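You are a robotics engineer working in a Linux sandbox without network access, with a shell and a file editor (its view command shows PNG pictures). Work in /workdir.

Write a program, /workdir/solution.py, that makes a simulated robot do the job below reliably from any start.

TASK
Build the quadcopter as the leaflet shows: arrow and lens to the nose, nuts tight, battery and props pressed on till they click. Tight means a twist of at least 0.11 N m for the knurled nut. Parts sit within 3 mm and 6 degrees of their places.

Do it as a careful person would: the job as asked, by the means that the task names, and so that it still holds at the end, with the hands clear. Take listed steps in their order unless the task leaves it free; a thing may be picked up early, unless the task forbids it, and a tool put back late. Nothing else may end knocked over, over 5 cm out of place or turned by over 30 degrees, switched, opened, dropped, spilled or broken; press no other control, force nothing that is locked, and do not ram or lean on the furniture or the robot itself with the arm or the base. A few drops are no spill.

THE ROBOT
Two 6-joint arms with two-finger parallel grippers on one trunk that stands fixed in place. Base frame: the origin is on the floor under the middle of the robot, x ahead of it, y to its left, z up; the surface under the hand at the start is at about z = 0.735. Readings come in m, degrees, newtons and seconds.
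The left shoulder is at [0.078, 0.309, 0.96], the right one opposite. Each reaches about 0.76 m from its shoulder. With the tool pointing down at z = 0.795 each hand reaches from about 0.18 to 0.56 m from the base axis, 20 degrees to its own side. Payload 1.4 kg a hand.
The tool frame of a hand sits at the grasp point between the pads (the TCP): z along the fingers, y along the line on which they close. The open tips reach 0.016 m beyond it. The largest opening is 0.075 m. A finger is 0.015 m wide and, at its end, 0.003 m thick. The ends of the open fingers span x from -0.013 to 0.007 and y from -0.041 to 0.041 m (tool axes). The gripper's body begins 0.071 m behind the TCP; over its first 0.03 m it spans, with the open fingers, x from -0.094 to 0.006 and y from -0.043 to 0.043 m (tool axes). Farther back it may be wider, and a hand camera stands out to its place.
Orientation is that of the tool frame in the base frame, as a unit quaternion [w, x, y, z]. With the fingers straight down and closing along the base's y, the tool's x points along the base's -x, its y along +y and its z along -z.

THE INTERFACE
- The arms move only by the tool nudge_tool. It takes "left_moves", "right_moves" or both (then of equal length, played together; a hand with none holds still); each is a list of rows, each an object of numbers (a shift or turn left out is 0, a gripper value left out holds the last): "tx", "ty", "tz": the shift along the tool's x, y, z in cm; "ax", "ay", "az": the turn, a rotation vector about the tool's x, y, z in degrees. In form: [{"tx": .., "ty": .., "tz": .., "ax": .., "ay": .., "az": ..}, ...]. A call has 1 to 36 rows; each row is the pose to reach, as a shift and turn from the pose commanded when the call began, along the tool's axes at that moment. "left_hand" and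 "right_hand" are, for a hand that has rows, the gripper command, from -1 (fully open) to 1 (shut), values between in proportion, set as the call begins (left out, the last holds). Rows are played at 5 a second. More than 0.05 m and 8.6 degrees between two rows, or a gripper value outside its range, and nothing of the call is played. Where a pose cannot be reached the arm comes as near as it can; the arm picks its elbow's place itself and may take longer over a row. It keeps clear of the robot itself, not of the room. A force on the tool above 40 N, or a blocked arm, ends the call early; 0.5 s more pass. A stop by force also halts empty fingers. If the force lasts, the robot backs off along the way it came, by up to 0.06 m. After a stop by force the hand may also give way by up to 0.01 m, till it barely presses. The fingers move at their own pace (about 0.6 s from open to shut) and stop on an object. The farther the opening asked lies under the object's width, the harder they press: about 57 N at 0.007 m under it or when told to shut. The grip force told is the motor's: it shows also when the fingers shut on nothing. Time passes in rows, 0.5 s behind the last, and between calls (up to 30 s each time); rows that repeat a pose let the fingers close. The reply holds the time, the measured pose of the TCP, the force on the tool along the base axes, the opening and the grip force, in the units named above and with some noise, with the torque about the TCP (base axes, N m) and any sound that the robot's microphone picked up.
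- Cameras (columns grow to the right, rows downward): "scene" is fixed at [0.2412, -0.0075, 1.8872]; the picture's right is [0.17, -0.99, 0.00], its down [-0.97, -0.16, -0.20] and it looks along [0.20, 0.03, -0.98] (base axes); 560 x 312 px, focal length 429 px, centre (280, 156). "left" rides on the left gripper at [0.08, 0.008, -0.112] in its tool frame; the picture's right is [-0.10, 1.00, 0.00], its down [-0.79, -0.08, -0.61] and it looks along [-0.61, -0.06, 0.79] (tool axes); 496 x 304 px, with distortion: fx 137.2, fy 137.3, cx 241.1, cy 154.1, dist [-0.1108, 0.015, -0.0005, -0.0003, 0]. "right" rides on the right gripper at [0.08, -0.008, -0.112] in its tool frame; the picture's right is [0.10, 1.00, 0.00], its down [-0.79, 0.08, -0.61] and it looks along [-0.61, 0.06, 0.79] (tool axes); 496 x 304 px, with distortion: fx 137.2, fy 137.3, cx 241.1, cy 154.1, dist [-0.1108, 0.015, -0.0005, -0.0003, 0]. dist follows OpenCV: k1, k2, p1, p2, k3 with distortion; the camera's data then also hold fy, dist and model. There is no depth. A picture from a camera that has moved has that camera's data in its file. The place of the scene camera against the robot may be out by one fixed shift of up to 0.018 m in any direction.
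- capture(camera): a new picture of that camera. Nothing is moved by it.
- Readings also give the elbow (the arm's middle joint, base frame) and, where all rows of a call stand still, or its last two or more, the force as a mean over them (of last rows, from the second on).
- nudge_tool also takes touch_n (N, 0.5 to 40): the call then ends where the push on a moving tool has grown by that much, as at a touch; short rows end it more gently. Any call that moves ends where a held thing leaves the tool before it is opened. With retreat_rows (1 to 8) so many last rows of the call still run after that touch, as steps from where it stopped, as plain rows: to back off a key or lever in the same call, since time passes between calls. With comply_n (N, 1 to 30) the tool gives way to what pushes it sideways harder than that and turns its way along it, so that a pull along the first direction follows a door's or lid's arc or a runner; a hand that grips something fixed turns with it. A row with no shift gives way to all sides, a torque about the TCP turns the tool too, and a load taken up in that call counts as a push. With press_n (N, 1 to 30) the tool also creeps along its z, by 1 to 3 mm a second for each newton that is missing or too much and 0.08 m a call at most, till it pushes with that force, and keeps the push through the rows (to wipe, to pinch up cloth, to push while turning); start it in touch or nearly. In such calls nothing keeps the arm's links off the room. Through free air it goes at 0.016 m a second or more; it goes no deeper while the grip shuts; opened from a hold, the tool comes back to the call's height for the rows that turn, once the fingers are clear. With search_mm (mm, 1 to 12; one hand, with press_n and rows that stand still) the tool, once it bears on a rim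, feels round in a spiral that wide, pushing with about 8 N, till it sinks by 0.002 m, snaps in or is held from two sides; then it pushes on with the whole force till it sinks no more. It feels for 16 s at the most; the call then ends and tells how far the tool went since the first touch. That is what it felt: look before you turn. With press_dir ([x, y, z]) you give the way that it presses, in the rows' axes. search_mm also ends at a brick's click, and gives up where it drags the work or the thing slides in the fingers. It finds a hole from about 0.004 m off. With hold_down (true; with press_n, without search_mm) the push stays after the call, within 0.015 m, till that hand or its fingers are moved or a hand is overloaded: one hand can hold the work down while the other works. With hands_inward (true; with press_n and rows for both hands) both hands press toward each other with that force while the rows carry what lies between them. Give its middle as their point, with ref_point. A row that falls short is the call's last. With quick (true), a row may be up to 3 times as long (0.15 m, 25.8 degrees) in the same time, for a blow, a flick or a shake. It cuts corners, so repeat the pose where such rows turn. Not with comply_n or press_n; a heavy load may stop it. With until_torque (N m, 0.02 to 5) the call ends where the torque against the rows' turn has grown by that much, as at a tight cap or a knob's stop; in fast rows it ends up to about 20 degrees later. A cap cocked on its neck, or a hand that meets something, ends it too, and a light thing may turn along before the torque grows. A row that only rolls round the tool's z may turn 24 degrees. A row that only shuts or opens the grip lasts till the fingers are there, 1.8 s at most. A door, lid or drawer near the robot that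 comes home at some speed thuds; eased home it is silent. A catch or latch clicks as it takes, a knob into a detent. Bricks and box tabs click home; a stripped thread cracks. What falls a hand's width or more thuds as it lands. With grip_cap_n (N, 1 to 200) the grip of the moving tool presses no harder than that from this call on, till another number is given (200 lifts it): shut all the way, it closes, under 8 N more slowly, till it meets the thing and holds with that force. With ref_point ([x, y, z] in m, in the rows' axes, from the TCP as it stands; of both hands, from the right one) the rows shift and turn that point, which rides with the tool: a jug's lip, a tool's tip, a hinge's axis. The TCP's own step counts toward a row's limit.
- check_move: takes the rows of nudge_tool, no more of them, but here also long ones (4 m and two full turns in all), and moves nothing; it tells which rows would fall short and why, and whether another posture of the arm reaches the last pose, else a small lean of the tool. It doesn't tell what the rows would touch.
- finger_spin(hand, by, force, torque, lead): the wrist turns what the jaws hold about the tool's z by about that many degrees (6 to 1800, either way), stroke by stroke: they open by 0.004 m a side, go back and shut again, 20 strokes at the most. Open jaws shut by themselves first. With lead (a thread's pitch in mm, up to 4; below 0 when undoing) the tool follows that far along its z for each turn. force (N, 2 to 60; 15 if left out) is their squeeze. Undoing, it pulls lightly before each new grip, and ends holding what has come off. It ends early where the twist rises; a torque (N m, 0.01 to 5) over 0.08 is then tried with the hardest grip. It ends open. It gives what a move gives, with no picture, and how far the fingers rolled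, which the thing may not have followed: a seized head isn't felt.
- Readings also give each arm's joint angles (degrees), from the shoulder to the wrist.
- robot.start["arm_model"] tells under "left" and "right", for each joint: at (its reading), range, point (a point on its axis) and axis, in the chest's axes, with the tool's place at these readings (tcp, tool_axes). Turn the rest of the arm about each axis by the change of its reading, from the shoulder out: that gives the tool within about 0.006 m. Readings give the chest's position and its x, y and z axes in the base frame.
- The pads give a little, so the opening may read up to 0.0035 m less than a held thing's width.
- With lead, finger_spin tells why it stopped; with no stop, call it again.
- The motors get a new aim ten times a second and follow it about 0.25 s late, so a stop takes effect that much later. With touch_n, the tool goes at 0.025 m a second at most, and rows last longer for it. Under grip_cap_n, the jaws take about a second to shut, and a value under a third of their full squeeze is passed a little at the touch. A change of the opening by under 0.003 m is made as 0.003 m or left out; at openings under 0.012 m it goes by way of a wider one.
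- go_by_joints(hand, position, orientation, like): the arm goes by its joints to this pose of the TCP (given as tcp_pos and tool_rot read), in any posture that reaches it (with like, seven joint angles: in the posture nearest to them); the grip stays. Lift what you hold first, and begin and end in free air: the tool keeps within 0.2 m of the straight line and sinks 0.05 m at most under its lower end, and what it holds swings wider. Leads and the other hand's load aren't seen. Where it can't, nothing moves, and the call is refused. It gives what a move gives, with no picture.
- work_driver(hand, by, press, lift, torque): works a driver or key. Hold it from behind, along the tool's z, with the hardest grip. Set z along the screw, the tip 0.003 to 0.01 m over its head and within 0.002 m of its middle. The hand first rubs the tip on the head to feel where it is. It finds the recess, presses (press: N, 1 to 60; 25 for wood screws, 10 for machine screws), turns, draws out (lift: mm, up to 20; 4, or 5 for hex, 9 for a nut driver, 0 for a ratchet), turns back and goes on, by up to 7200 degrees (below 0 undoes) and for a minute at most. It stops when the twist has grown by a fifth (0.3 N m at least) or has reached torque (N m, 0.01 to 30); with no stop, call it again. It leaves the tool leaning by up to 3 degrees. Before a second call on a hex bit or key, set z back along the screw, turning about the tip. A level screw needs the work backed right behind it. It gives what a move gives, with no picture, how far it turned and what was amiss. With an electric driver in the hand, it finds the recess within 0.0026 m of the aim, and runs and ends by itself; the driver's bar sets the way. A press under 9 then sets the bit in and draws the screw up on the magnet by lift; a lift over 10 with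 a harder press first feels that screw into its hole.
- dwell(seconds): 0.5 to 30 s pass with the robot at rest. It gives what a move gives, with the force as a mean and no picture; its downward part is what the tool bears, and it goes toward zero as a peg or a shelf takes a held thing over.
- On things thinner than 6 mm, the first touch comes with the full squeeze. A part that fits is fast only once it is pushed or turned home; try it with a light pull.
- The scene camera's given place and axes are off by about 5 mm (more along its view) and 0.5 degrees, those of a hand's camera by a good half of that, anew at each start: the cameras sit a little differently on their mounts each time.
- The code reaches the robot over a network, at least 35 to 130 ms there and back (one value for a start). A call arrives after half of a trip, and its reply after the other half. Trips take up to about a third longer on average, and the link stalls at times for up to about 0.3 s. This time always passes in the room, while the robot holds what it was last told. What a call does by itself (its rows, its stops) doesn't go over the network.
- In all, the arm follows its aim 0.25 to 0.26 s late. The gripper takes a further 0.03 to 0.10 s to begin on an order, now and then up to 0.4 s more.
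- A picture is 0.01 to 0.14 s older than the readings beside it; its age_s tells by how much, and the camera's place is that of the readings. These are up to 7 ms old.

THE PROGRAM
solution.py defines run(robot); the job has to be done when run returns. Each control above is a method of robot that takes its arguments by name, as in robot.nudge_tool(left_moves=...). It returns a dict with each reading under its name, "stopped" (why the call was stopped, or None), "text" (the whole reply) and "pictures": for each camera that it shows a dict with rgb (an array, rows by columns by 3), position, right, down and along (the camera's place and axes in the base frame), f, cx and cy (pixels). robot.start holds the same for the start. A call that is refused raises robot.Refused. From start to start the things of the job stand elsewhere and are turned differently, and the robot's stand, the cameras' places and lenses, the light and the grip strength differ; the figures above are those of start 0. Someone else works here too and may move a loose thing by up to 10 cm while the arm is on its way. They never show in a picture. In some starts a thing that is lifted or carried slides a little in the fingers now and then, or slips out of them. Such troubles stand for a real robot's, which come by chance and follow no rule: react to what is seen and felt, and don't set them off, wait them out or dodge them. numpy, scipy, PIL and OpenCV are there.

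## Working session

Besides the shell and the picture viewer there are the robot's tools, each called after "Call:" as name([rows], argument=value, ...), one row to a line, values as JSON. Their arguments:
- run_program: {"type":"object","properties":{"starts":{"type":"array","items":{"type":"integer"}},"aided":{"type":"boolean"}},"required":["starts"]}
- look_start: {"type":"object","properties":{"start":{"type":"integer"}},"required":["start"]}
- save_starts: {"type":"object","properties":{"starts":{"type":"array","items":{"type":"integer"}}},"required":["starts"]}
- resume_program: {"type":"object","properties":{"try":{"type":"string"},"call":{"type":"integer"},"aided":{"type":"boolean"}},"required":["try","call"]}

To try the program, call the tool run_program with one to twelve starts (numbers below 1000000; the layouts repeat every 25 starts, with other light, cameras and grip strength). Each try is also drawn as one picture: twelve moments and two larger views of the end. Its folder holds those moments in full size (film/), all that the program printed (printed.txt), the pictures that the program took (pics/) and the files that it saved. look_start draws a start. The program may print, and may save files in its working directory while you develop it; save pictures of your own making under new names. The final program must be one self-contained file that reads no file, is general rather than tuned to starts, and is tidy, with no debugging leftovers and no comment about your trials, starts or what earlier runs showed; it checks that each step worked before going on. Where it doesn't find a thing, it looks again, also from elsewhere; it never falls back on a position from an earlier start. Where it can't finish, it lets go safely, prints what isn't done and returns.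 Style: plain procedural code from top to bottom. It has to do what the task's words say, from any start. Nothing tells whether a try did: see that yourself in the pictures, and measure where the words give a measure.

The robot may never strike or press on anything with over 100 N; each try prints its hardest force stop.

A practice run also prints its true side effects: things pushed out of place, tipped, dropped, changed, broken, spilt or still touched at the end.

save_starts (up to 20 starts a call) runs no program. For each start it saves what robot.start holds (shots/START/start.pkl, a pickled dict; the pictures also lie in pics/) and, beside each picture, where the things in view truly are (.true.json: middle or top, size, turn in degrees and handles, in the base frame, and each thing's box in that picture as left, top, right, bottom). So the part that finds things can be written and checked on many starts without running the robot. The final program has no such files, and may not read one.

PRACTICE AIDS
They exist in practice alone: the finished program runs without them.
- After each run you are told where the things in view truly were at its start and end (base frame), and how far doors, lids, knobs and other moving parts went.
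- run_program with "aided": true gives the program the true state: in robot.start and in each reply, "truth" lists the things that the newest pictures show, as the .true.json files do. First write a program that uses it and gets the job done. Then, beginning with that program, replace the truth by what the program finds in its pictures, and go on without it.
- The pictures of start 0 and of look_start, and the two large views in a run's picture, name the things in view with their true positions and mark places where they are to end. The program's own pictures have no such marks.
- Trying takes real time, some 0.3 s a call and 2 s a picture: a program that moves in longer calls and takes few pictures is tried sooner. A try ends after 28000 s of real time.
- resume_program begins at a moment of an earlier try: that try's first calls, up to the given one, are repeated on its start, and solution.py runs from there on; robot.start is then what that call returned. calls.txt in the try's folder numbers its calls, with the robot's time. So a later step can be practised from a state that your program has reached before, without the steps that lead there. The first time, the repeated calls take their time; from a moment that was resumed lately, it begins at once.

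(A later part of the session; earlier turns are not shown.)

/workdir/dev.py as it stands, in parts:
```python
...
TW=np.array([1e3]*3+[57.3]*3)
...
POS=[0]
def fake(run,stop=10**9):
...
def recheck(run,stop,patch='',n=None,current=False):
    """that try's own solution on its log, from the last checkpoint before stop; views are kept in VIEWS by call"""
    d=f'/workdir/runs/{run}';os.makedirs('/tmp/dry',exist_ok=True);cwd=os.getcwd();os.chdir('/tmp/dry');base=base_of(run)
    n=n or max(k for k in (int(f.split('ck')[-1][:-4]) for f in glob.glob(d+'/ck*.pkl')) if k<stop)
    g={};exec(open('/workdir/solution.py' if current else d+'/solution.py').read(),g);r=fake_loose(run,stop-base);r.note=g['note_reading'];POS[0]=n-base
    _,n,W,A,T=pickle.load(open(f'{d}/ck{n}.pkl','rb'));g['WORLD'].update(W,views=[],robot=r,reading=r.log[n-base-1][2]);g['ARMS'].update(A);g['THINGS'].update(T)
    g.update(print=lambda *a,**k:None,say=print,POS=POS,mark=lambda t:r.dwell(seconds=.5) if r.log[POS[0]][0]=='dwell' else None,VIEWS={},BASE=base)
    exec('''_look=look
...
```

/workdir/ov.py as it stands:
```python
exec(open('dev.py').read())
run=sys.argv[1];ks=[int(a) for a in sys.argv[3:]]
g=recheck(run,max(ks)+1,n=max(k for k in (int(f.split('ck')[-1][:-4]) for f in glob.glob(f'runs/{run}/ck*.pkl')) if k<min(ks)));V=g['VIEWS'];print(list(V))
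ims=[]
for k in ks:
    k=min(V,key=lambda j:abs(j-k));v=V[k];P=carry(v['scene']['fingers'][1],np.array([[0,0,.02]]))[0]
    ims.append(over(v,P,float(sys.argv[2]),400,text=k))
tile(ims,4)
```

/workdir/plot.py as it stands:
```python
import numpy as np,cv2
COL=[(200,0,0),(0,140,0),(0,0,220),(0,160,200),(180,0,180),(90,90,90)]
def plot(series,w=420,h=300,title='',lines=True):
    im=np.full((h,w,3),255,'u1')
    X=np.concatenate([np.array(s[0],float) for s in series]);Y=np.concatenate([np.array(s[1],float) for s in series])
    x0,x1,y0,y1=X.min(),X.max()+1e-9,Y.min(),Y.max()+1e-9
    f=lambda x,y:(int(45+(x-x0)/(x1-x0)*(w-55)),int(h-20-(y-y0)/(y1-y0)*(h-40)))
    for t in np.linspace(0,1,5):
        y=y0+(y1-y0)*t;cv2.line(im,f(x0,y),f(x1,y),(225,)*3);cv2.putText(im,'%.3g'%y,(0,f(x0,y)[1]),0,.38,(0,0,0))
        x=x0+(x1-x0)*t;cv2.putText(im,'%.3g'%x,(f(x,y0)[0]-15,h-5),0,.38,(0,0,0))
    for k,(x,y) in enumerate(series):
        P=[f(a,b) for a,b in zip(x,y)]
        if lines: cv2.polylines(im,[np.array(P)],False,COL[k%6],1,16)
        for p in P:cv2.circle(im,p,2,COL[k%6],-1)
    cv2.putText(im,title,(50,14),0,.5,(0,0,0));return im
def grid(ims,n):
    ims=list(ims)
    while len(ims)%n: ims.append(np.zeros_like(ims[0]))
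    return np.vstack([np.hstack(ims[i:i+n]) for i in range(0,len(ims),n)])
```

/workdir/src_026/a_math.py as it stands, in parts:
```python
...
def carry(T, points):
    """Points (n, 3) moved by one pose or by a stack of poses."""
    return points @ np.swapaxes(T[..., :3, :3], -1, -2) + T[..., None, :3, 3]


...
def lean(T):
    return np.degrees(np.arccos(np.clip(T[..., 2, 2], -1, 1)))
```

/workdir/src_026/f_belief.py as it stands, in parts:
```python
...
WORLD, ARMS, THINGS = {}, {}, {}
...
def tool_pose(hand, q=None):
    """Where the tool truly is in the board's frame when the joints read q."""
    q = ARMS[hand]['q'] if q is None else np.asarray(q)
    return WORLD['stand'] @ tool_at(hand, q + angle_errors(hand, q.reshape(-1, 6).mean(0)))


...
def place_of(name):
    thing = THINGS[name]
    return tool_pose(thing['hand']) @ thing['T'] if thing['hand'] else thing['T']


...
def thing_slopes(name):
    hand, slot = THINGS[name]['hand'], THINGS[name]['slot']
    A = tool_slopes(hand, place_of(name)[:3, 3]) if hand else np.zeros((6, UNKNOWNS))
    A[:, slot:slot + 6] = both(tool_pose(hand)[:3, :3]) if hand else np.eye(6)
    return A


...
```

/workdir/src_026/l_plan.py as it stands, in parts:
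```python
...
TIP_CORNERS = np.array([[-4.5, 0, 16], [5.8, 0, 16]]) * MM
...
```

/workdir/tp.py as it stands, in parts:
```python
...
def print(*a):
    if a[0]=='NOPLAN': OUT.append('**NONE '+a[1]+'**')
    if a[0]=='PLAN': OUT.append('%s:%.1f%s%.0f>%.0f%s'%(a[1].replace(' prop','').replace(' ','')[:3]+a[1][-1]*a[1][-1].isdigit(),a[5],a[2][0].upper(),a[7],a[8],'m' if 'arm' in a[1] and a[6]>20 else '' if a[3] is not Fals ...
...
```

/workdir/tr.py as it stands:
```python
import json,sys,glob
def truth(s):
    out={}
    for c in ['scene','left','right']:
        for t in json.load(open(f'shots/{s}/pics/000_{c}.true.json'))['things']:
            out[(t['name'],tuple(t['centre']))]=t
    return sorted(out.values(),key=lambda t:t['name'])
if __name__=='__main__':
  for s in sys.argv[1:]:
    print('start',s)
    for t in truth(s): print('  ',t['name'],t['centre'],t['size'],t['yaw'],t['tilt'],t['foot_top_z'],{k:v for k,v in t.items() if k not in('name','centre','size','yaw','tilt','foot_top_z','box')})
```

```bash
cd /workdir && python3 tr.py 20 | cut -c1-150; timeout 500 python3 ov.py 026_start170 0.13 273 275 288 300 302 314 344 346 2>&1 | tail -3; sed -n 80,140p dev.py
```

```text
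start 20
   arm clamp plate [0.485, 0.18, 0.757] [0.072, 0.072, 0.003] -90.0 0 [0.756, 0.759] {}
   autopilot board [0.642, 0.122, 0.751] [0.041, 0.041, 0.008] 99.0 0 [0.747, 0.755] {}
   carbon arm [0.349, 0.684, 0.952] [0.115, 0.026, 0.005] 3.0 0 [0.95, 0.955] {}
   clip-in battery [0.654, -0.112, 0.761] [0.032, 0.072, 0.028] -27.0 0 [0.747, 0.775] {}
   drone prop [0.213, 0.718, 0.953] [0.076, 0.087, 0.007] 8.0 0 [0.95, 0.957] {}
   green push-on prop [0.511, -0.168, 0.754] [0.127, 0.015, 0.02] 16.0 90 [0.747, 0.762] {}
   green push-on prop [0.496, -0.375, 0.757] [0.127, 0.015, 0.02] -90.0 0 [0.747, 0.766] {}
   motor arm [0.455, 0.305, 0.762] [0.136, 0.029, 0.031] 90.0 0 [0.747, 0.778] {}
   motor arm [0.517, 0.305, 0.762] [0.136, 0.029, 0.031] 90.0 0 [0.747, 0.778] {}
   motor arm [0.579, 0.305, 0.762] [0.136, 0.029, 0.031] 90.0 0 [0.747, 0.778] {}
   motor arm [0.641, 0.305, 0.762] [0.136, 0.029, 0.031] 90.0 0 [0.747, 0.778] {}
   motor driver board [0.434, 0.019, 0.751] [0.044, 0.044, 0.008] 95.0 0 [0.747, 0.755] {}
   nose camera [0.692, 0.283, 0.758] [0.02, 0.031, 0.023] 119.0 0 [0.747, 0.77] {}
   orange push-on prop [0.45, -0.375, 0.757] [0.127, 0.015, 0.02] -90.0 0 [0.747, 0.766] {}
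   orange push-on prop [0.539, -0.226, 0.754] [0.127, 0.015, 0.02] -179.0 90 [0.747, 0.762] {}
   top deck [0.644, -0.441, 0.766] [0.072, 0.114, 0.038] -118.0 0 [0.747, 0.785] {}
[274, 276, 285, 287, 289, 291, 297, 299, 301, 303, 311, 313, 315, 317, 324, 326, 330, 332, 341, 343, 345, 347]
        if isinstance(rep,str) or n=='capture': continue
        for h in SIDE:
            if n=='go_by_joints' and k['hand']==h:
                w,x,y,z=k['orientation'];cmd[h]=pose(k['position'],Rotation.from_quat([x,y,z,w]).as_matrix())
            if n=='nudge_tool' and h+'_moves' in k and h in cmd:
                Ts=np.array([cmd[h]@pose(np.array([m['tx'],m['ty'],m['tz']])/100,Rotation.from_rotvec([m['ax'],m['ay'],m['az']],degrees=True).as_matrix()) for m in k[h+'_moves']])
                cmd[h]=Ts[-1];out[i+1]=(h,joints_for(h,Ts),read_angles(h,rep),rep)
    return out
def ck(run,n):
    _,n,W,A,T=pickle.load(open(glob.glob(f'/workdir/runs/{run}/ck{n}.pkl')[0],'rb'));WORLD.clear();WORLD.update(W,views=[]);ARMS.update(A);THINGS.update(T)
def why(n):
    kind=THINGS[n]['kind'];G,w,c=grasps_for(kind);maps=terrain([n]);T=place_of(n)
    print(n,T[:3,3]*1e3,round(heading(T[:3,0])),round(lean(T)),len(G))
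    for hand in SIDE:
        r=reach_costs(hand,T@G,.02);ok=np.isfinite(r);pick=ok.copy();pick[ok]=np.isfinite(room_costs(maps,T@G[ok],w[ok],False)) if ok.any() else []
        print(hand,'pick',ok.sum(),pick.sum(),end=' seats ')
        for S in free_seats(kind)[0][::max(1,len(free_seats(kind)[0])//8)]:
            r=reach_costs(hand,S@G,(SEATS[kind][2]+8)*MM);ok=np.isfinite(r)
            print(ok.sum(),np.isfinite(room_costs(maps,S@G[ok],w[ok],True)).sum() if ok.any() else 0,end=' | ')
        print()

def base_of(run):
    f=glob.glob(f'/workdir/runs/{run}/from.txt');return int(open(f[0]).read().split('ck')[-1][:-4]) if f else 0

def recheck(run,stop,patch='',n=None,current=False):
    """that try's own solution on its log, from the last checkpoint before stop; views are kept in VIEWS by call"""
    d=f'/workdir/runs/{run}';os.makedirs('/tmp/dry',exist_ok=True);cwd=os.getcwd();os.chdir('/tmp/dry');base=base_of(run)
    n=n or max(k for k in (int(f.split('ck')[-1][:-4]) for f in glob.glob(d+'/ck*.pkl')) if k<stop)
    g={};exec(open('/workdir/solution.py' if current else d+'/solution.py').read(),g);r=fake_loose(run,stop-base);r.note=g['note_reading'];POS[0]=n-base
    _,n,W,A,T=pickle.load(open(f'{d}/ck{n}.pkl','rb'));g['WORLD'].update(W,views=[],robot=r,reading=r.log[n-base-1][2]);g['ARMS'].update(A);g['THINGS'].update(T)
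    g.update(print=lambda *a,**k:None,say=print,POS=POS,mark=lambda t:r.dwell(seconds=.5) if r.log[POS[0]][0]=='dwell' else None,VIEWS={},BASE=base)
    exec('''_look=look
def look(hand):
    v=_look(hand);VIEWS[POS[0]+BASE]=v;return v
''',g);exec(patch,g)
    try: g['build']()
    except End as e: str(e)=='end' or print(e)
    os.chdir(cwd)
    for k in('WORLD','ARMS','THINGS'): globals()[k].clear();globals()[k].update(g[k])
    return g
def tile(ims,per=4,fn='v/a.png'):
    ims=list(ims)
    while len(ims)%min(per,len(ims)): ims.append(ims[0]*0)
    show(fn,np.vstack([np.hstack(ims[i:i+per]) for i in range(0,len(ims),per)]))

def fake_loose(run,stop):
    """like fake, but keeps in step with the log at every capture"""
    r=fake(run,stop);log=r.log
    def move(**kw):
        if POS[0]>=min(len(log),stop): raise End('end')
        if log[POS[0]][0]!='capture': POS[0]+=1
        i=POS[0]-1
        while log[i][0]=='capture' or isinstance(log[i][2],str): i-=1
        return unpack(log[i][2])
    def capture(**kw):
        while True:
            if POS[0]>=min(len(log),stop): raise End('end')
            POS[0]+=1
            if log[POS[0]-1][0]=='capture': break
            r.note(log[POS[0]-1][2])
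        if log[POS[0]-1][1]!=kw: raise End('other camera at %d'%POS[0])
```

View /workdir/v/a.png

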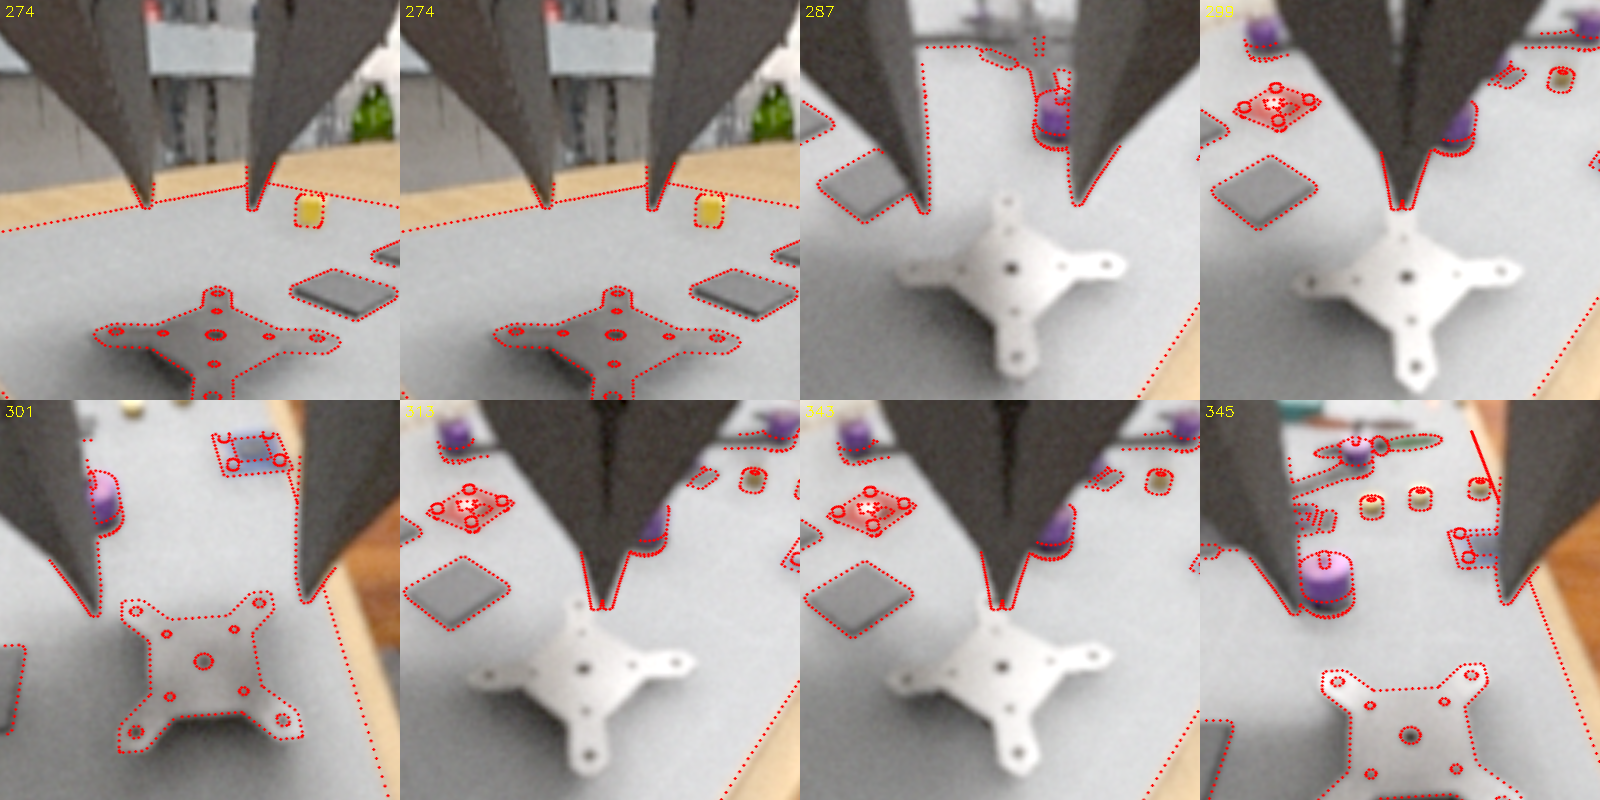

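```bash
cd /workdir && cat > /tmp/c1.py <<'E'
exec(open('/workdir/dev.py').read())
import sys
run=sys.argv[1];n=int(sys.argv[2]);stop=int(sys.argv[3])
g=recheck(run,stop,n=n,patch='''
_grip=grip
def grip(hand,width):
    T=tool_pose(hand);P=place_of('clamp');tips=carry(T,TIP_CORNERS)
    sl=thing_slopes('clamp');sd=np.sqrt(np.diag(sl@WORLD['spread']@sl.T))
    say(POS[0]+BASE,hand,'clamp',P[:3,3]*1e3,'sd',sd*TW,'lean',round(lean(P),1),'tips z',tips[:,2]*1e3,'tilt',round(180-lean(T)),'y axis z',round(T[2,1],3))
    r=_grip(hand,width);say('   opening',ARMS[hand]['opening']*1e3);return r
''')
log=fake(run).log
for i in range(n,stop):
    nm,k,r=log[i]
    if nm=='nudge_tool' and not isinstance(r,str):
        h='left' if 'left_moves' in k else 'right'
        if h+'_hand' in k or r['stopped']: print(i+1,h,k.get(h+'_hand'),k.get('grip_cap_n'),r[h+'_opening'],r[h+'_grip_force'],r[h+'_tcp_pos'],r['stopped'])
E
timeout 550 python3 /tmp/c1.py 026_start170 272 370 2>&1 | cut -c1-220; sed -n 1,170p src/k_spot.py
```

```text
278 right clamp [-140.43  199.58    9.23] sd [0.12 0.14 0.09 0.12 0.13 0.13] lean 0.5 tips z [17.82 10.47] tilt 46 y axis z 0.009
   opening 0.0
292 left clamp [-144.33  199.54   10.65] sd [0.61 0.65 0.4  0.36 0.37 0.49] lean 0.2 tips z [19.98 12.1 ] tilt 50 y axis z 0.003
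   opening 0.0
305 left clamp [-146.9   199.29    9.84] sd [0.23 0.4  0.55 0.45 0.74 0.32] lean 0.6 tips z [11.83 11.  ] tilt 5 y axis z 0.007
   opening 0.0
318 left clamp [-139.14  200.9     9.09] sd [0.38 0.25 0.53 0.78 0.43 0.37] lean 0.9 tips z [12.76 11.1 ] tilt 9 y axis z -0.006
   opening 0.0
334 right clamp [-138.76  192.98    8.97] sd [0.59 0.58 0.39 0.32 0.33 0.39] lean 0.4 tips z [18.06 10.74] tilt 45 y axis z 0.004
   opening 0.0
348 left clamp [-138.84  192.02    9.62] sd [0.23 0.41 0.47 0.36 0.54 0.3 ] lean 0.5 tips z [15.29 11.72] tilt 20 y axis z -0.006
   opening 0.0
364 left clamp [-162.44  191.55    9.03] sd [0.58 0.63 0.37 0.32 0.35 0.41] lean 10.3 tips z [11.65  3.56] tilt 53 y axis z 0.129
   opening 12.6
273 right 0.21599999999999986 None 0.0289 0.0 [0.4581, 0.1456, 0.832] None
279 right 1.0 10 0.0 11.3 [0.4609, 0.1447, 0.77] None
280 right 1 200 0.0 10.6 [0.461, 0.1447, 0.77] None
288 left 0.21599999999999986 None 0.03 0.0 [0.4532, 0.2121, 0.8228] None
293 left 1.0 10 0.0 0.1 [0.4542, 0.2112, 0.7678] None
294 left 1 200 0.0 0.0 [0.4542, 0.2112, 0.7678] None
300 left -0.6533333333333333 None 0.0618 0.1 [0.4806, 0.1912, 0.8333] None
306 left 1.0 10 0.0455 9.8 [0.4787, 0.1897, 0.7738] None
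307 left 1 200 0.0 44.6 [0.4782, 0.1899, 0.7743] stopped in row 2 (left hand): the held thing left the tool; the commanded pose is now the measured one
314 left -0.6533333333333333 None 0.0614 0.0 [0.4801, 0.1843, 0.8325] None
319 left 1.0 10 0.0451 9.0 [0.4772, 0.1833, 0.7743] None
320 left 1 200 0.0 20.9 [0.4778, 0.1838, 0.7752] stopped in row 2 (left hand): the held thing left the tool; the commanded pose is now the measured one
329 right 0.21599999999999986 None 0.0289 0.2 [0.4602, 0.1403, 0.8272] None
335 right 1.0 10 0.0 11.6 [0.4612, 0.1371, 0.7703] None
336 right 1 200 0.0 11.8 [0.4612, 0.1371, 0.7704] None
344 left -0.6533333333333333 None 0.0618 0.0 [0.49, 0.1696, 0.834] None
349 left 1.0 10 0.0451 8.3 [0.4884, 0.1685, 0.7745] None
350 left 1 200 0.0 44.5 [0.4931, 0.1673, 0.7796] stopped in row 2 (left hand): the held thing left the tool; the commanded pose is now the measured one
357 left 0.21599999999999986 None 0.0289 0.0 [0.4344, 0.2033, 0.8156] None
365 left 1.0 10 0.0133 12.4 [0.4336, 0.2044, 0.7576] None
366 left 1 200 0.0126 58.3 [0.4335, 0.2039, 0.7576] None


LYING = {kind: [shifted(T, -carry(T, ANCHOR[kind][None])[0] * [1, 1, 0])
                for T in (rested(kind, pose(R=R)) for R in LOOKS[kind][3])] for kind in LOOKS}
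END_FOR_END = pose((0, 0, 0.012), turn(1, 180))


def standing_about(name):
    """The shapes and poses of the other things that are known and not held."""
    return [(SHAPES[thing['kind']], thing['T']) for other, thing in THINGS.items()
            if other != name and thing['known'] and not thing['hand']]


def likely_spots(name, views, count):
    """Places on the table where the views show the part's telling colour."""
    colour = LOOKS[THINGS[name]['kind']][0]
    centre, cell, size = np.array([-0.01, 0, 0.008]), 0.003, (146, 426)
    if colour not in TINTS:
        return [STAND * [1, 1, 0]]
    total, weights = 0, 0.3
    for view in views:
        image, weight = ground_picture(view, centre, cell, size, standing_about(name))
        total, weights = total + tint_score(image, colour).clip(0) * weight, weights + weight
    scores = cv2.GaussianBlur(total / weights, (0, 0), 2) - 0.05
    return [ground_grid(centre, cell, size)[spot] * [1, 1, 0] for spot in peaks(scores, count, 8)]


def best_views(views, point, count):
    """The views that show the ground round a point best."""
    worth = [ground_picture(view, point, 0.003, (16, 16), [])[1].mean() for view in views]
    return [views[i] for i in np.argsort(worth)[::-1][:count] if worth[i] > 0.25 * max(worth) > 0]


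def refined(name, T, views, H):
    """The pose near T at which the part rests on the heights H and suits the views, and how well its edges do."""
    kind = THINGS[name]['kind']
    for spread in (spreads((2.5, 2.5, 1), (3, 3, 4)), spreads((1, 1, .5), (1.5, 1.5, 2))):
        if kind != 'clamp' or np.linalg.norm((T[:3, 3] - STAND)[:2]) > 0.012:
            T = rested(kind, T, H)
        L = lever(carry(T, SHAPES[kind]['middle'][None])[0], T[:3, 3])
        P, merit = L @ np.diag(spread ** 2) @ L.T, 0
        for view in views:
            scene = {**{key: value for key, value in view['scene'].items() if key not in THINGS},
                     **dict(enumerate(standing_about(name))), name: (SHAPES[kind], T)}
            S = np.diag(np.r_[spreads(.6, .5), .2] ** 2)
            S[:6, :6] += P
            fit = fit_outlines(view, scene, [name], S, ARMS[view['hand']]['errors'][SWELL])
            if fit and fit[2][0] > 6:
                T = nudged(T, P @ np.linalg.solve(S, fit[0])[:6])
                P = P - P @ np.linalg.solve(np.eye(7) + fit[1] @ S, fit[1])[:6, :6] @ P
                merit += fit[2][0] * (fit[3][0] - 0.4) - fit[4] / 2
    return T, merit


def hole_shows(view, T):
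    """By what share the middle of an upright nut's top is darker than the face round it."""
    spots = np.mgrid[-1:2, -1:2].reshape(2, -1).T[:, None] + np.r_[[(0, 0)], ring(0, 0, 4.8, 12)]
    level = sample(view['image'], project(view, carry(T, np.insert(spots, 2, 12, -1) * MM)))[..., :2].mean(-1)
    return np.clip(1 - level[:, 0] / (level[:, 1:].min(1) + 0.01), 0.1, 0.3).max()


def likeness(name, T, views):
    """How well the views show the part at T: the score, and its share of a perfect one."""
    shape, is_nut = SHAPES[THINGS[name]['kind']], THINGS[name]['kind'] == 'nut'
    T = T @ END_FOR_END if is_nut and lean(T) > 150 else T
    middle, cell = carry(T, shape['middle'][None])[0], 0.0012
    size, score, whole = fft.next_fast_len(int(2.6 * shape['radius'] / cell) + 16), 0, 3
    for view in views:
        scores, (perfect,) = match(shape, [T], [view], middle, cell, size + size % 2, standing_about(name))
        own = best_shifts(scores, cell, 0.0018)[0][0]
        score += own * (0.5 + 3.3 * hole_shows(view, T) if is_nut and lean(T) < 30 else 1)
        whole += perfect
    return score, score / whole


def may_balance(kind, T, H):
    """Whether a part lies so near to an edge of the board that it may or may not have tipped over it."""
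    ground = height_at(H, carry(T, SKIN[kind]))
    return bool(ground.min() < 0 and ground.max() == 0 and gap_between(rested(kind, T, H), T)[1] > 8)


def poses_at(name, spot, views, reach, H):
    """Tries every way that the part can lie within reach of a spot; gives its likeness and pose, the best first."""
    kind = THINGS[name]['kind']
    shape, symmetry = SHAPES[kind], LOOKS[kind][2]
    views = best_views(views, spot, 3)
    if not views:
        return []
    extent = np.linalg.norm(shape['points'] - ANCHOR[kind], axis=1).max()
    cell, step = np.clip(extent / 16, 0.0012, 0.0028), np.clip(0.7 / extent, 6, 15)
    size = 2 * fft.next_fast_len(int((1.15 * extent + reach) / cell) + 4)
    ground = shifted(np.eye(4), spot + UP * min(height_at(H, spot), 0))
    if kind == 'clamp':
        ground[2, 3] = 0.005
    found = []
    for lying in LYING[kind]:
        poses = ground @ pose(R=turn(2, np.arange(0, symmetry, step))) @ lying
        scores, perfect = match(shape, poses, views, carry(poses[0], ANCHOR[kind][None])[0], cell, size,
                                standing_about(name))
        scores, shifts = best_shifts(scores, cell, reach)
        tops = (scores >= np.roll(scores, 1)) & (scores >= np.roll(scores, -1))
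        tops = [i for i in np.argsort(-scores) if tops[i]][:4 if kind in ('autopilot', 'camera') else 2]
        found += [(scores[i], shifted(poses[i], shifts[i])) for i in tops]
    least = max(0.75 * max(score for score, _ in found), 0)
    found = [refined(name, T, views, ground) for score, T in found if score > least
             for ground in [H] + [None] * may_balance(kind, T, H)]
    found = [(likeness(name, T, views), T, merit) for T, merit in found]
    found.sort(key=lambda f: -(0.12 * f[0][0] + f[2] * (kind != 'nut')) * (1 + 0.1 * f[1][2, 2]))
    return [(share, T) for (_, share), T, _ in found]


def note_lying(name, T):
    """Takes a loose part to be at T; one that stands on level ground is known to touch it all round.

    A nut's two ends look alike: it keeps its way up, and one that has toppled off the board points away from it.
    """
    off_board = unit(T[:3, 3] - T[:3, 3].clip((-0.205, -0.44, -1), (0.165, 0.44, 1)))
    if THINGS[name]['kind'] == 'nut' and T[:3, 2] @ (THINGS[name]['T'][:3, 2] + 0.9 * off_board) < 0:
        T = T @ END_FOR_END
    put(name, T, spreads(1, 2))
    rest = rested(THINGS[name]['kind'], T, heights([name]))
    if lean(rest) < 0.2 and lean(T) < 5 and min(abs(rest[2, 3]), abs(rest[2, 3] - TABLE_TOP)) < 0.0003:
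        learn(thing_slopes(name)[2:5], twist_between(T, rest)[2:5], spreads(.15, .25)[2:5])


def find_parts(views):
    """Looks in the views for every part whose place is not known; tells whether all are known now."""
    for kind in LOOKS:
        missing = [name for name, thing in THINGS.items() if thing['kind'] == kind and not thing['known']]
        tried = []
        while missing:
            name, H = missing.pop(0), heights()
            outcomes = [(likeness(name, T, best_views(views, T[:3, 3], 3))[1], T) for _, T in tried]
            for spot in likely_spots(name, views, 6):
                if all(np.linalg.norm(spot - other) > 0.012 for other, _ in tried) and all(o[0] < 0.4 for o in outcomes):
                    for share, T in poses_at(name, spot, views, LOOKS[kind][1] * MM, H)[:1]:
                        tried.append((spot, T))
                        outcomes.append((share, T))
            share, T = max(outcomes, key=lambda o: o[0], default=(0, None))
            if share > 0.2:
                note_lying(name, T)
    return all(thing['known'] for thing in THINGS.values())


def look_round(point, hand=None):
    """Pictures of a place from two sides, by the hand that is nearer to it unless one is given."""
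    hand = hand or ('left' if carry(inverse(WORLD['stand']), point[None])[0, 1] > 0 else 'right')
    views, maps = [], terrain()
    for swing in (30, -30):
        q = viewing_angles(hand, point * [1, 1, 0], 0.09, maps, swing, 15)
        if q is not None and travel(hand, q, maps):
            views.append(look(hand))
    return views


def find_again(name):
    """Forgets where a part is and looks for it: near its last place first, then everywhere and from close by."""
    thing = THINGS[name]
    last = carry(place_of(name), ANCHOR[thing['kind']][None])[0]
    thing.update(known=False, hand=None, placed=False)
    if thing.get('seen'):
        find_parts(look_round(last))
    for shift in (0.02, -0.04):
        if not thing['known']:
            views = survey(shift)
            find_parts(views)
            for spot in likely_spots(name, views, 3):
                if not thing['known']:
                    find_parts(look_round(spot))
    return thing['known']
```

```bash
cd /workdir && cat src/h_room.py; grep -n "STAND\b" src/*.py | cut -c1-200; for r in runs/026_*; do echo $r; sed -n '/MARK clamp/,/MARK driver/p' $r/out.txt | grep -E "PLAN|between|left the tool|seated|lifted|slid" | grep -v "cut short" | cut -c1-110 | head -14; done 2>&1 | head -130
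```

```text
# ---------------------------------------------------------------- heights of all that stands on the table

MAP_CORNER, MAP_SIZE = np.array([-0.5, -0.75]), (900, 1500)
TABLE_TOP = -0.012
STAND = np.array([-0.14, 0.2, 0.009])


def top_heights(shape, T):
    """The cells (1 mm) that a shape covers, and the height of its top there."""
    corners = carry(T, shape['points'])[:, :2]
    low = np.maximum(((corners.min(0) - MAP_CORNER) / MM).astype(int) - 1, 0)
    high = np.minimum(((corners.max(0) - MAP_CORNER) / MM).astype(int) + 3, MAP_SIZE)
    cells = np.mgrid[low[0]:max(high[0], low[0] + 1), low[1]:max(high[1], low[1] + 1)].reshape(2, -1).T
    eye = np.r_[corners.mean(0), 8.0]
    rays = unit(np.c_[MAP_CORNER + cells * MM, np.full(len(cells), 0.02)] - eye)
    depth, met = cast([(shape, T)], eye, rays)[:2]
    met = (met == 0) & (cells < MAP_SIZE).all(1)
    return tuple(cells[met].T), eye[2] + rays[met, 2] * depth[met]


def bare_heights():
    """The table with the board, its jig, pads, stand and pegs, the leaflet, the shelves and the robot's own platform."""
    x, y = MAP_CORNER[:, None, None] + np.mgrid[:MAP_SIZE[0], :MAP_SIZE[1]] * MM
    H = np.where((x > -0.2133) & (x < 0.1733) & (abs(y) < 0.448), 0, TABLE_TOP).astype(np.float32)
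    H[np.hypot(abs(x) - MOTOR * MM, abs(y) - MOTOR * MM) < 0.0125] = 0.003
    for x0, x1, y0, y1 in JIG_TABS * MM:
        H[(x > x0) & (x < x1) & (y > y0) & (y < y1)] = 0.0045
    H[(abs(abs(x + 0.0025) - 0.0425) < 0.02) & (abs(y - 0.2) < 0.02)] = 0.0055
    H[np.hypot(x - STAND[0], y - STAND[1]) < 0.0175] = STAND[2]
    for px, py in [(-175 + 46 * i, -355) for i in range(4)] + [(a, b) for a in (-100, -160) for b in (-172, -232)]:
        H[np.hypot(x - px * MM, y - py * MM) < 0.0025] = 0.004
    H = np.where(abs(y) < 0.225, np.maximum(H, (x - 0.212) * 2.2), H)
    H[x < -0.27] = -0.1
    H[y > 0.65] = 0.6
    H[x < WORLD['stand'][0, 3] + 0.175] = 0.15
    return H.astype(np.float32)


def heights(without=()):
    if 'bare' not in WORLD:
        WORLD['bare'] = bare_heights()
    H = WORLD['bare'].copy()
    for name, thing in THINGS.items():
        if thing['known'] and not thing['hand'] and name not in without:
            if 'tops' not in thing or np.greater(gap_between(thing['tops'][0], thing['T']), 0.4).any():
                thing['tops'] = (thing['T'],) + top_heights(SHAPES[thing['kind']], thing['T'])
            _, cells, top = thing['tops']
            H[cells] = np.maximum(H[cells], top)
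    return H


def height_at(H, points):
    cells = np.rint((points[..., :2] - MAP_CORNER) / MM).astype(np.int32)
    return H[cells[..., 0].clip(0, MAP_SIZE[0] - 1), cells[..., 1].clip(0, MAP_SIZE[1] - 1)]


def widened(H, mm):
    """The heights with everything grown sideways by about that much."""
    square = int(round(mm * 0.45))
    H = cv2.dilate(H, np.ones((2 * square + 1, 2 * square + 1), np.uint8))
    return cv2.dilate(H, cv2.getStructuringElement(cv2.MORPH_CROSS, (3, 3)), iterations=mm - square)


def terrain(without=()):
    H = heights(without)
    return {mm: widened(H, mm) for mm in (1, 2, 4, 8, 16)}


FINGER_LEVELS = [-60, -40, -20, 0, 16]
FINGER_SIZES = [-50, -38, -24, -13.5, -5], [10, 10, 10, 7.4, 5.8], [27, 17.5, 11, 4.4, 3.2]


def finger_points():
    """Points over the skin of the finger at positive y, with the jaws shut."""
    points = []
    for z in np.r_[16:-20:-3.0, -20:-61:-4.0]:
        x0, x1, thick = (np.interp(z, FINGER_LEVELS, v) for v in FINGER_SIZES)
        points += [(x, thick, z) for x in np.linspace(x0, x1, 2 + int((x1 - x0) / 4))]
        points += [(x, y, z) for x in (x0, x1) for y in np.arange(0, thick - 1, 3)]
    return np.array(points) * MM


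def body_points():
    """Points over the gripper's body, the wrist and the camera on its stalk."""
    box = [(x, y, z) for x in np.linspace(-94, 10, 9) for y in np.linspace(-46, 46, 8) for z in (-70, -85, -101)
           if z == -70 or x in (-94, 10) or abs(y) == 46]
    box += [(x, y, -55) for x in (-94, -78, -62) for y in np.linspace(-46, 46, 8)]
    box += [(x, y, z) for x, z in ((-46, -36), (-56, -44)) for y in np.linspace(-30, 30, 7)]
    wrist = [(x, y, z) for x, y in ring(-44, 0, 36, 12) for z in (-120, -150, -180, -205)]
    ball = unit(np.mgrid[-1:2, -1:2, -1:2].reshape(3, -1).T) * 17
    camera = np.r_[ball + [82, 8, -114], ball + [82, -8, -114], np.linspace([10, 0, -106], [70, 0, -112], 6)]
    return np.r_[box, wrist, camera] * MM


FINGER_POINTS, BODY_POINTS = finger_points(), body_points()


def headroom(maps, T, opening, finger_mm=2, body_mm=8):
    """How far the hand at each tool pose could sink, keeping these distances sideways; for the body, also downward."""
    finger = FINGER_POINTS + np.multiply.outer(opening, [[0, 0.5, 0]])
    fingers, body = carry(T, np.concatenate([finger, finger * [1, -1, 1]], -2)), carry(T, BODY_POINTS)
    return np.minimum((fingers[..., 2] - height_at(maps[finger_mm], fingers)).min(-1),
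                      (body[..., 2] - height_at(maps[body_mm], body)).min(-1) - 0.6 * body_mm * MM)


def wrist_over_table(T):
    """Whether the forearm's end keeps away from the shelves beside the table at each tool pose."""
    return abs(T[..., 1, :] @ [-0.044, 0, -0.24, 1]) < 0.55


def skin_points(shape, spacing=0.003):
    """Points along all edges of a shape."""
    A, B = shape['points'][shape['edges'][:, 0]], shape['points'][shape['edges'][:, 1]]
    points = np.concatenate([np.linspace(a, b, 2 + int(np.linalg.norm(b - a) / spacing)) for a, b in zip(A, B)])
    return points[np.unique(np.rint(points / spacing * 3), axis=0, return_index=True)[1]]


SKIN = {kind: skin_points(SHAPES[kind]) for kind in KIT}
WEIGHT_AT = {kind: SHAPES[kind]['middle'] * [0, 0, 0.9] + [0.066 * (kind == 'arm'), 0, 0] for kind in KIT}


def rested(kind, T, H=None):
    """The pose near T in which a part lies at rest on the heights H, or on level ground."""
    for _ in range(4):
        points, centre = carry(T, SKIN[kind]), T[:3, 3] + T[:3, :3] @ WEIGHT_AT[kind]
        arms, ground = points - centre, 0 if H is None else height_at(H, points)
        rise = np.c_[np.ones(len(points)), arms[:, 1], -arms[:, 0]]
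        sink, *tilt = linprog([1, 0, 0], -rise, points[:, 2] - ground, bounds=[(-1, 1), (-.12, .12), (-.12, .12)]).x
        step = np.r_[0, 0, sink, tilt, 0]
        T = nudged(T, lever(centre, T[:3, 3]) @ step)
        if np.abs(tilt).max() < 0.01:
            break
    return T
src/h_room.py:5:STAND = np.array([-0.14, 0.2, 0.009])
src/h_room.py:29:    H[np.hypot(x - STAND[0], y - STAND[1]) < 0.0175] = STAND[2]
src/k_spot.py:19:        return [STAND * [1, 1, 0]]
src/k_spot.py:38:        if kind != 'clamp' or np.linalg.norm((T[:3, 3] - STAND)[:2]) > 0.012:
runs/026_start127
[226] PLAN clamp right (0.00 0.00) 1 1.3 46 19.9 20.0
[240] lifted (147 0.79 2.7) 45 (0.55 0.49)
[270] seated? 123 0.96 (0.34 0.34 0.98 -0.37 1.3 -0.14)
runs/026_start133
[242] PLAN clamp right (0.00 0.00) 1 2.1 13.4 31 30
[250] PLAN clamp right (0.00 0.00) 1 2.1 13.4 30 30
[263] clamp is not between the fingers
[269] PLAN clamp right (0.00 0.00) 1 2.3 46 30 30
[283] lifted (149 0.90 3.2) 45 (7.1 0.78)
[283] PLAN clamp right (0.00 0.00) 1 9.6 46 30 30
[307] seated? 129 0.90 (0.19 -0.46 0.98 0.26 1.6 -0.40)
runs/026_start134
[198] PLAN clamp right (0.00 0.00) 1 2.2 13.4 35 35
[210] lifted (108 0.67 0.50) 12.1 (0.58 1.0)
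[224] seated? 85 0.84 (0.03 -0.08 0.33 -0.19 1.1 -0.18)
runs/026_start135
[190] PLAN clamp right (0.00 0.00) 1 1.2 46 15.2 15.0
[201] lifted (145 0.76 1.4) 45 (0.69 0.45)
[223] seated? 131 0.94 (-0.53 -0.44 1.4 0.24 0.75 0.47)
runs/026_start139
[230] PLAN clamp right (0.00 0.00) 1 2.2 13.4 35 35
[238] clamp is not between the fingers
[244] PLAN clamp left (0.00 0.00) 1 2.9 13.4 36 35
[253] lifted (120 0.70 1.8) 12.1 (2.4 0.83)
[266] clamp is not between the fingers
[269] seated? 96 0.97 (0.02 0.14 0.91 1.0 0.42 0.00)
runs/026_start140
[261] PLAN clamp right (0.00 0.00) 1 1.9 46 30 30
[272] clamp is not between the fingers
[278] PLAN clamp right (0.00 0.00) 1 2.0 13.4 25 25
[291] lifted (111 0.73 0.98) 12.2 (1.5 0.34)
[305] seated? 91 0.96 (0.59 0.27 0.20 -0.31 0.31 -0.11)
runs/026_start144
[216] PLAN clamp right (0.00 0.00) 1 1.8 46 20 20.0
[226] lifted (148 0.82 3.4) 45 (1.5 0.54)
[240] seated? 123 0.97 (0.39 0.24 0.84 0.03 0.99 -0.20)
runs/026_start146
[242] PLAN clamp right (0.00 0.00) 1 2.4 13.4 40 40
[252] lifted (112 0.73 0.74) 12.6 (0.63 0.49)
[267] seated? 90 0.82 (0.75 -1.0 0.27 -0.22 1.6 -0.13)
runs/026_start148
[227] PLAN clamp right (0.00 0.00) 1 2.1 13.4 30 30
[236] clamp is not between the fingers
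[242] PLAN clamp right (0.00 0.00) 1 2.4 46 30 30
[253] lifted (165 0.79 0.70) 45 (0.36 0.50)
[273] seated? 146 0.90 (-0.52 -0.53 1.2 0.16 1.5 0.01)
runs/026_start154
[234] PLAN clamp left (0.00 0.00) 1 2.2 13.4 30 30
[245] lifted (104 0.78 0.84) 12.3 (1.2 1.0)
[258] seated? 84 0.98 (1.1 -0.79 -0.23 0.67 0.12 -0.24)
runs/026_start167
[194] PLAN clamp right (0.00 0.00) 1 2.2 13.4 35 35
[203] lifted (103 0.79 2.1) 12.8 (1.1 1.2)
[217] seated? 86 0.89 (1.0 -0.00 0.24 -0.12 1.1 -0.18)
runs/026_start170
[272] PLAN clamp right (0.00 0.00) 1 2.6 13.4 45 45
[281] clamp is not between the fingers
[287] PLAN clamp left (0.00 0.00) 1 3.3 13.4 50 50
[295] clamp is not between the fingers
[299] PLAN clamp left False 2 5.1 46 5.6 5.0
[307] TEXT stopped in row 2 (left hand): the held thing left the tool; the commanded pose is now the measured 
[309] clamp is not between the fingers
[313] PLAN clamp left False 2 5.3 46 9.7 10.0
[320] TEXT stopped in row 2 (left hand): the held thing left the tool; the commanded pose is now the measured 
[322] clamp is not between the fingers
[326] PLAN clamp right (0.00 0.00) 1 5.6 13.4 45 45
[337] clamp is not between the fingers
[343] PLAN clamp left False 2 6.2 46 21 20.0
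[350] TEXT stopped in row 2 (left hand): the held thing left the tool; the commanded pose is now the measured 
```

```bash
cd /workdir && for x in "133 242 285" "139 230 255" "140 261 292" "148 227 254" "134 198 211" "146 242 253" "154 234 246" "167 194 204" "144 216 227"; do set -- $x; echo == $1; timeout 100 python3 /tmp/c1.py 026_start$1 $2 $3 2>&1 | grep -E "clamp|opening" | cut -c1-200; done
```

```text
== 133
260 right clamp [-137.05  195.09    8.84] sd [0.43 0.57 0.52 0.44 0.41 0.36] lean 0.2 tips z [18.2  12.99] tilt 30 y axis z -0.001
   opening 0.0
279 right clamp [-137.6   195.45    8.92] sd [0.45 0.25 0.44 0.45 0.33 0.32] lean 0.2 tips z [9.37 4.25] tilt 30 y axis z 0.0
   opening 44.8
== 139
235 right clamp [-140.32  199.77    9.34] sd [0.11 0.13 0.11 0.12 0.13 0.11] lean 0.3 tips z [17.09 11.11] tilt 35 y axis z 0.003
   opening 0.0
249 left clamp [-148.66  190.64    9.48] sd [0.51 0.58 0.48 0.42 0.45 0.38] lean 0.2 tips z [17.1  11.21] tilt 35 y axis z 0.002
   opening 12.1
== 140
269 right clamp [-140.42  199.51    9.27] sd [0.13 0.17 0.13 0.13 0.14 0.13] lean 0.4 tips z [19.28 14.01] tilt 31 y axis z -0.008
   opening 0.0
287 right clamp [-140.25  200.29    8.7 ] sd [0.49 0.5  0.55 0.5  0.49 0.37] lean 0.6 tips z [14.15  9.84] tilt 25 y axis z 0.004
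   opening 12.200000000000001
== 148
233 right clamp [-139.84  200.63    9.  ] sd [0.09 0.1  0.08 0.09 0.1  0.08] lean 0.2 tips z [16.   10.81] tilt 30 y axis z -0.004
   opening 0.0
249 right clamp [-146.09  196.88    9.49] sd [0.24 0.43 0.44 0.36 0.47 0.33] lean 0.4 tips z [15.59 10.39] tilt 30 y axis z -0.006
   opening 44.699999999999996
== 134
206 right clamp [-140.4   200.24    8.83] sd [0.13 0.13 0.13 0.14 0.16 0.13] lean 0.3 tips z [15.97  9.94] tilt 36 y axis z 0.003
   opening 12.1
== 146
248 right clamp [-140.78  200.05    9.21] sd [0.1  0.11 0.08 0.1  0.1  0.09] lean 0.1 tips z [17.1  10.41] tilt 40 y axis z -0.0
   opening 12.6
== 154
241 left clamp [-140.45  200.1     9.17] sd [0.09 0.11 0.1  0.1  0.11 0.09] lean 0.2 tips z [15.54 10.34] tilt 30 y axis z 0.006
   opening 12.3
== 167
199 right clamp [-140.8   199.65    9.1 ] sd [0.13 0.17 0.11 0.11 0.12 0.13] lean 0.3 tips z [17.08 11.08] tilt 36 y axis z 0.001
   opening 12.8
== 144
222 right clamp [-140.54  199.48    9.42] sd [0.1  0.12 0.1  0.1  0.11 0.09] lean 0.2 tips z [8.98 5.44] tilt 20 y axis z 0.0
   opening 44.8
```

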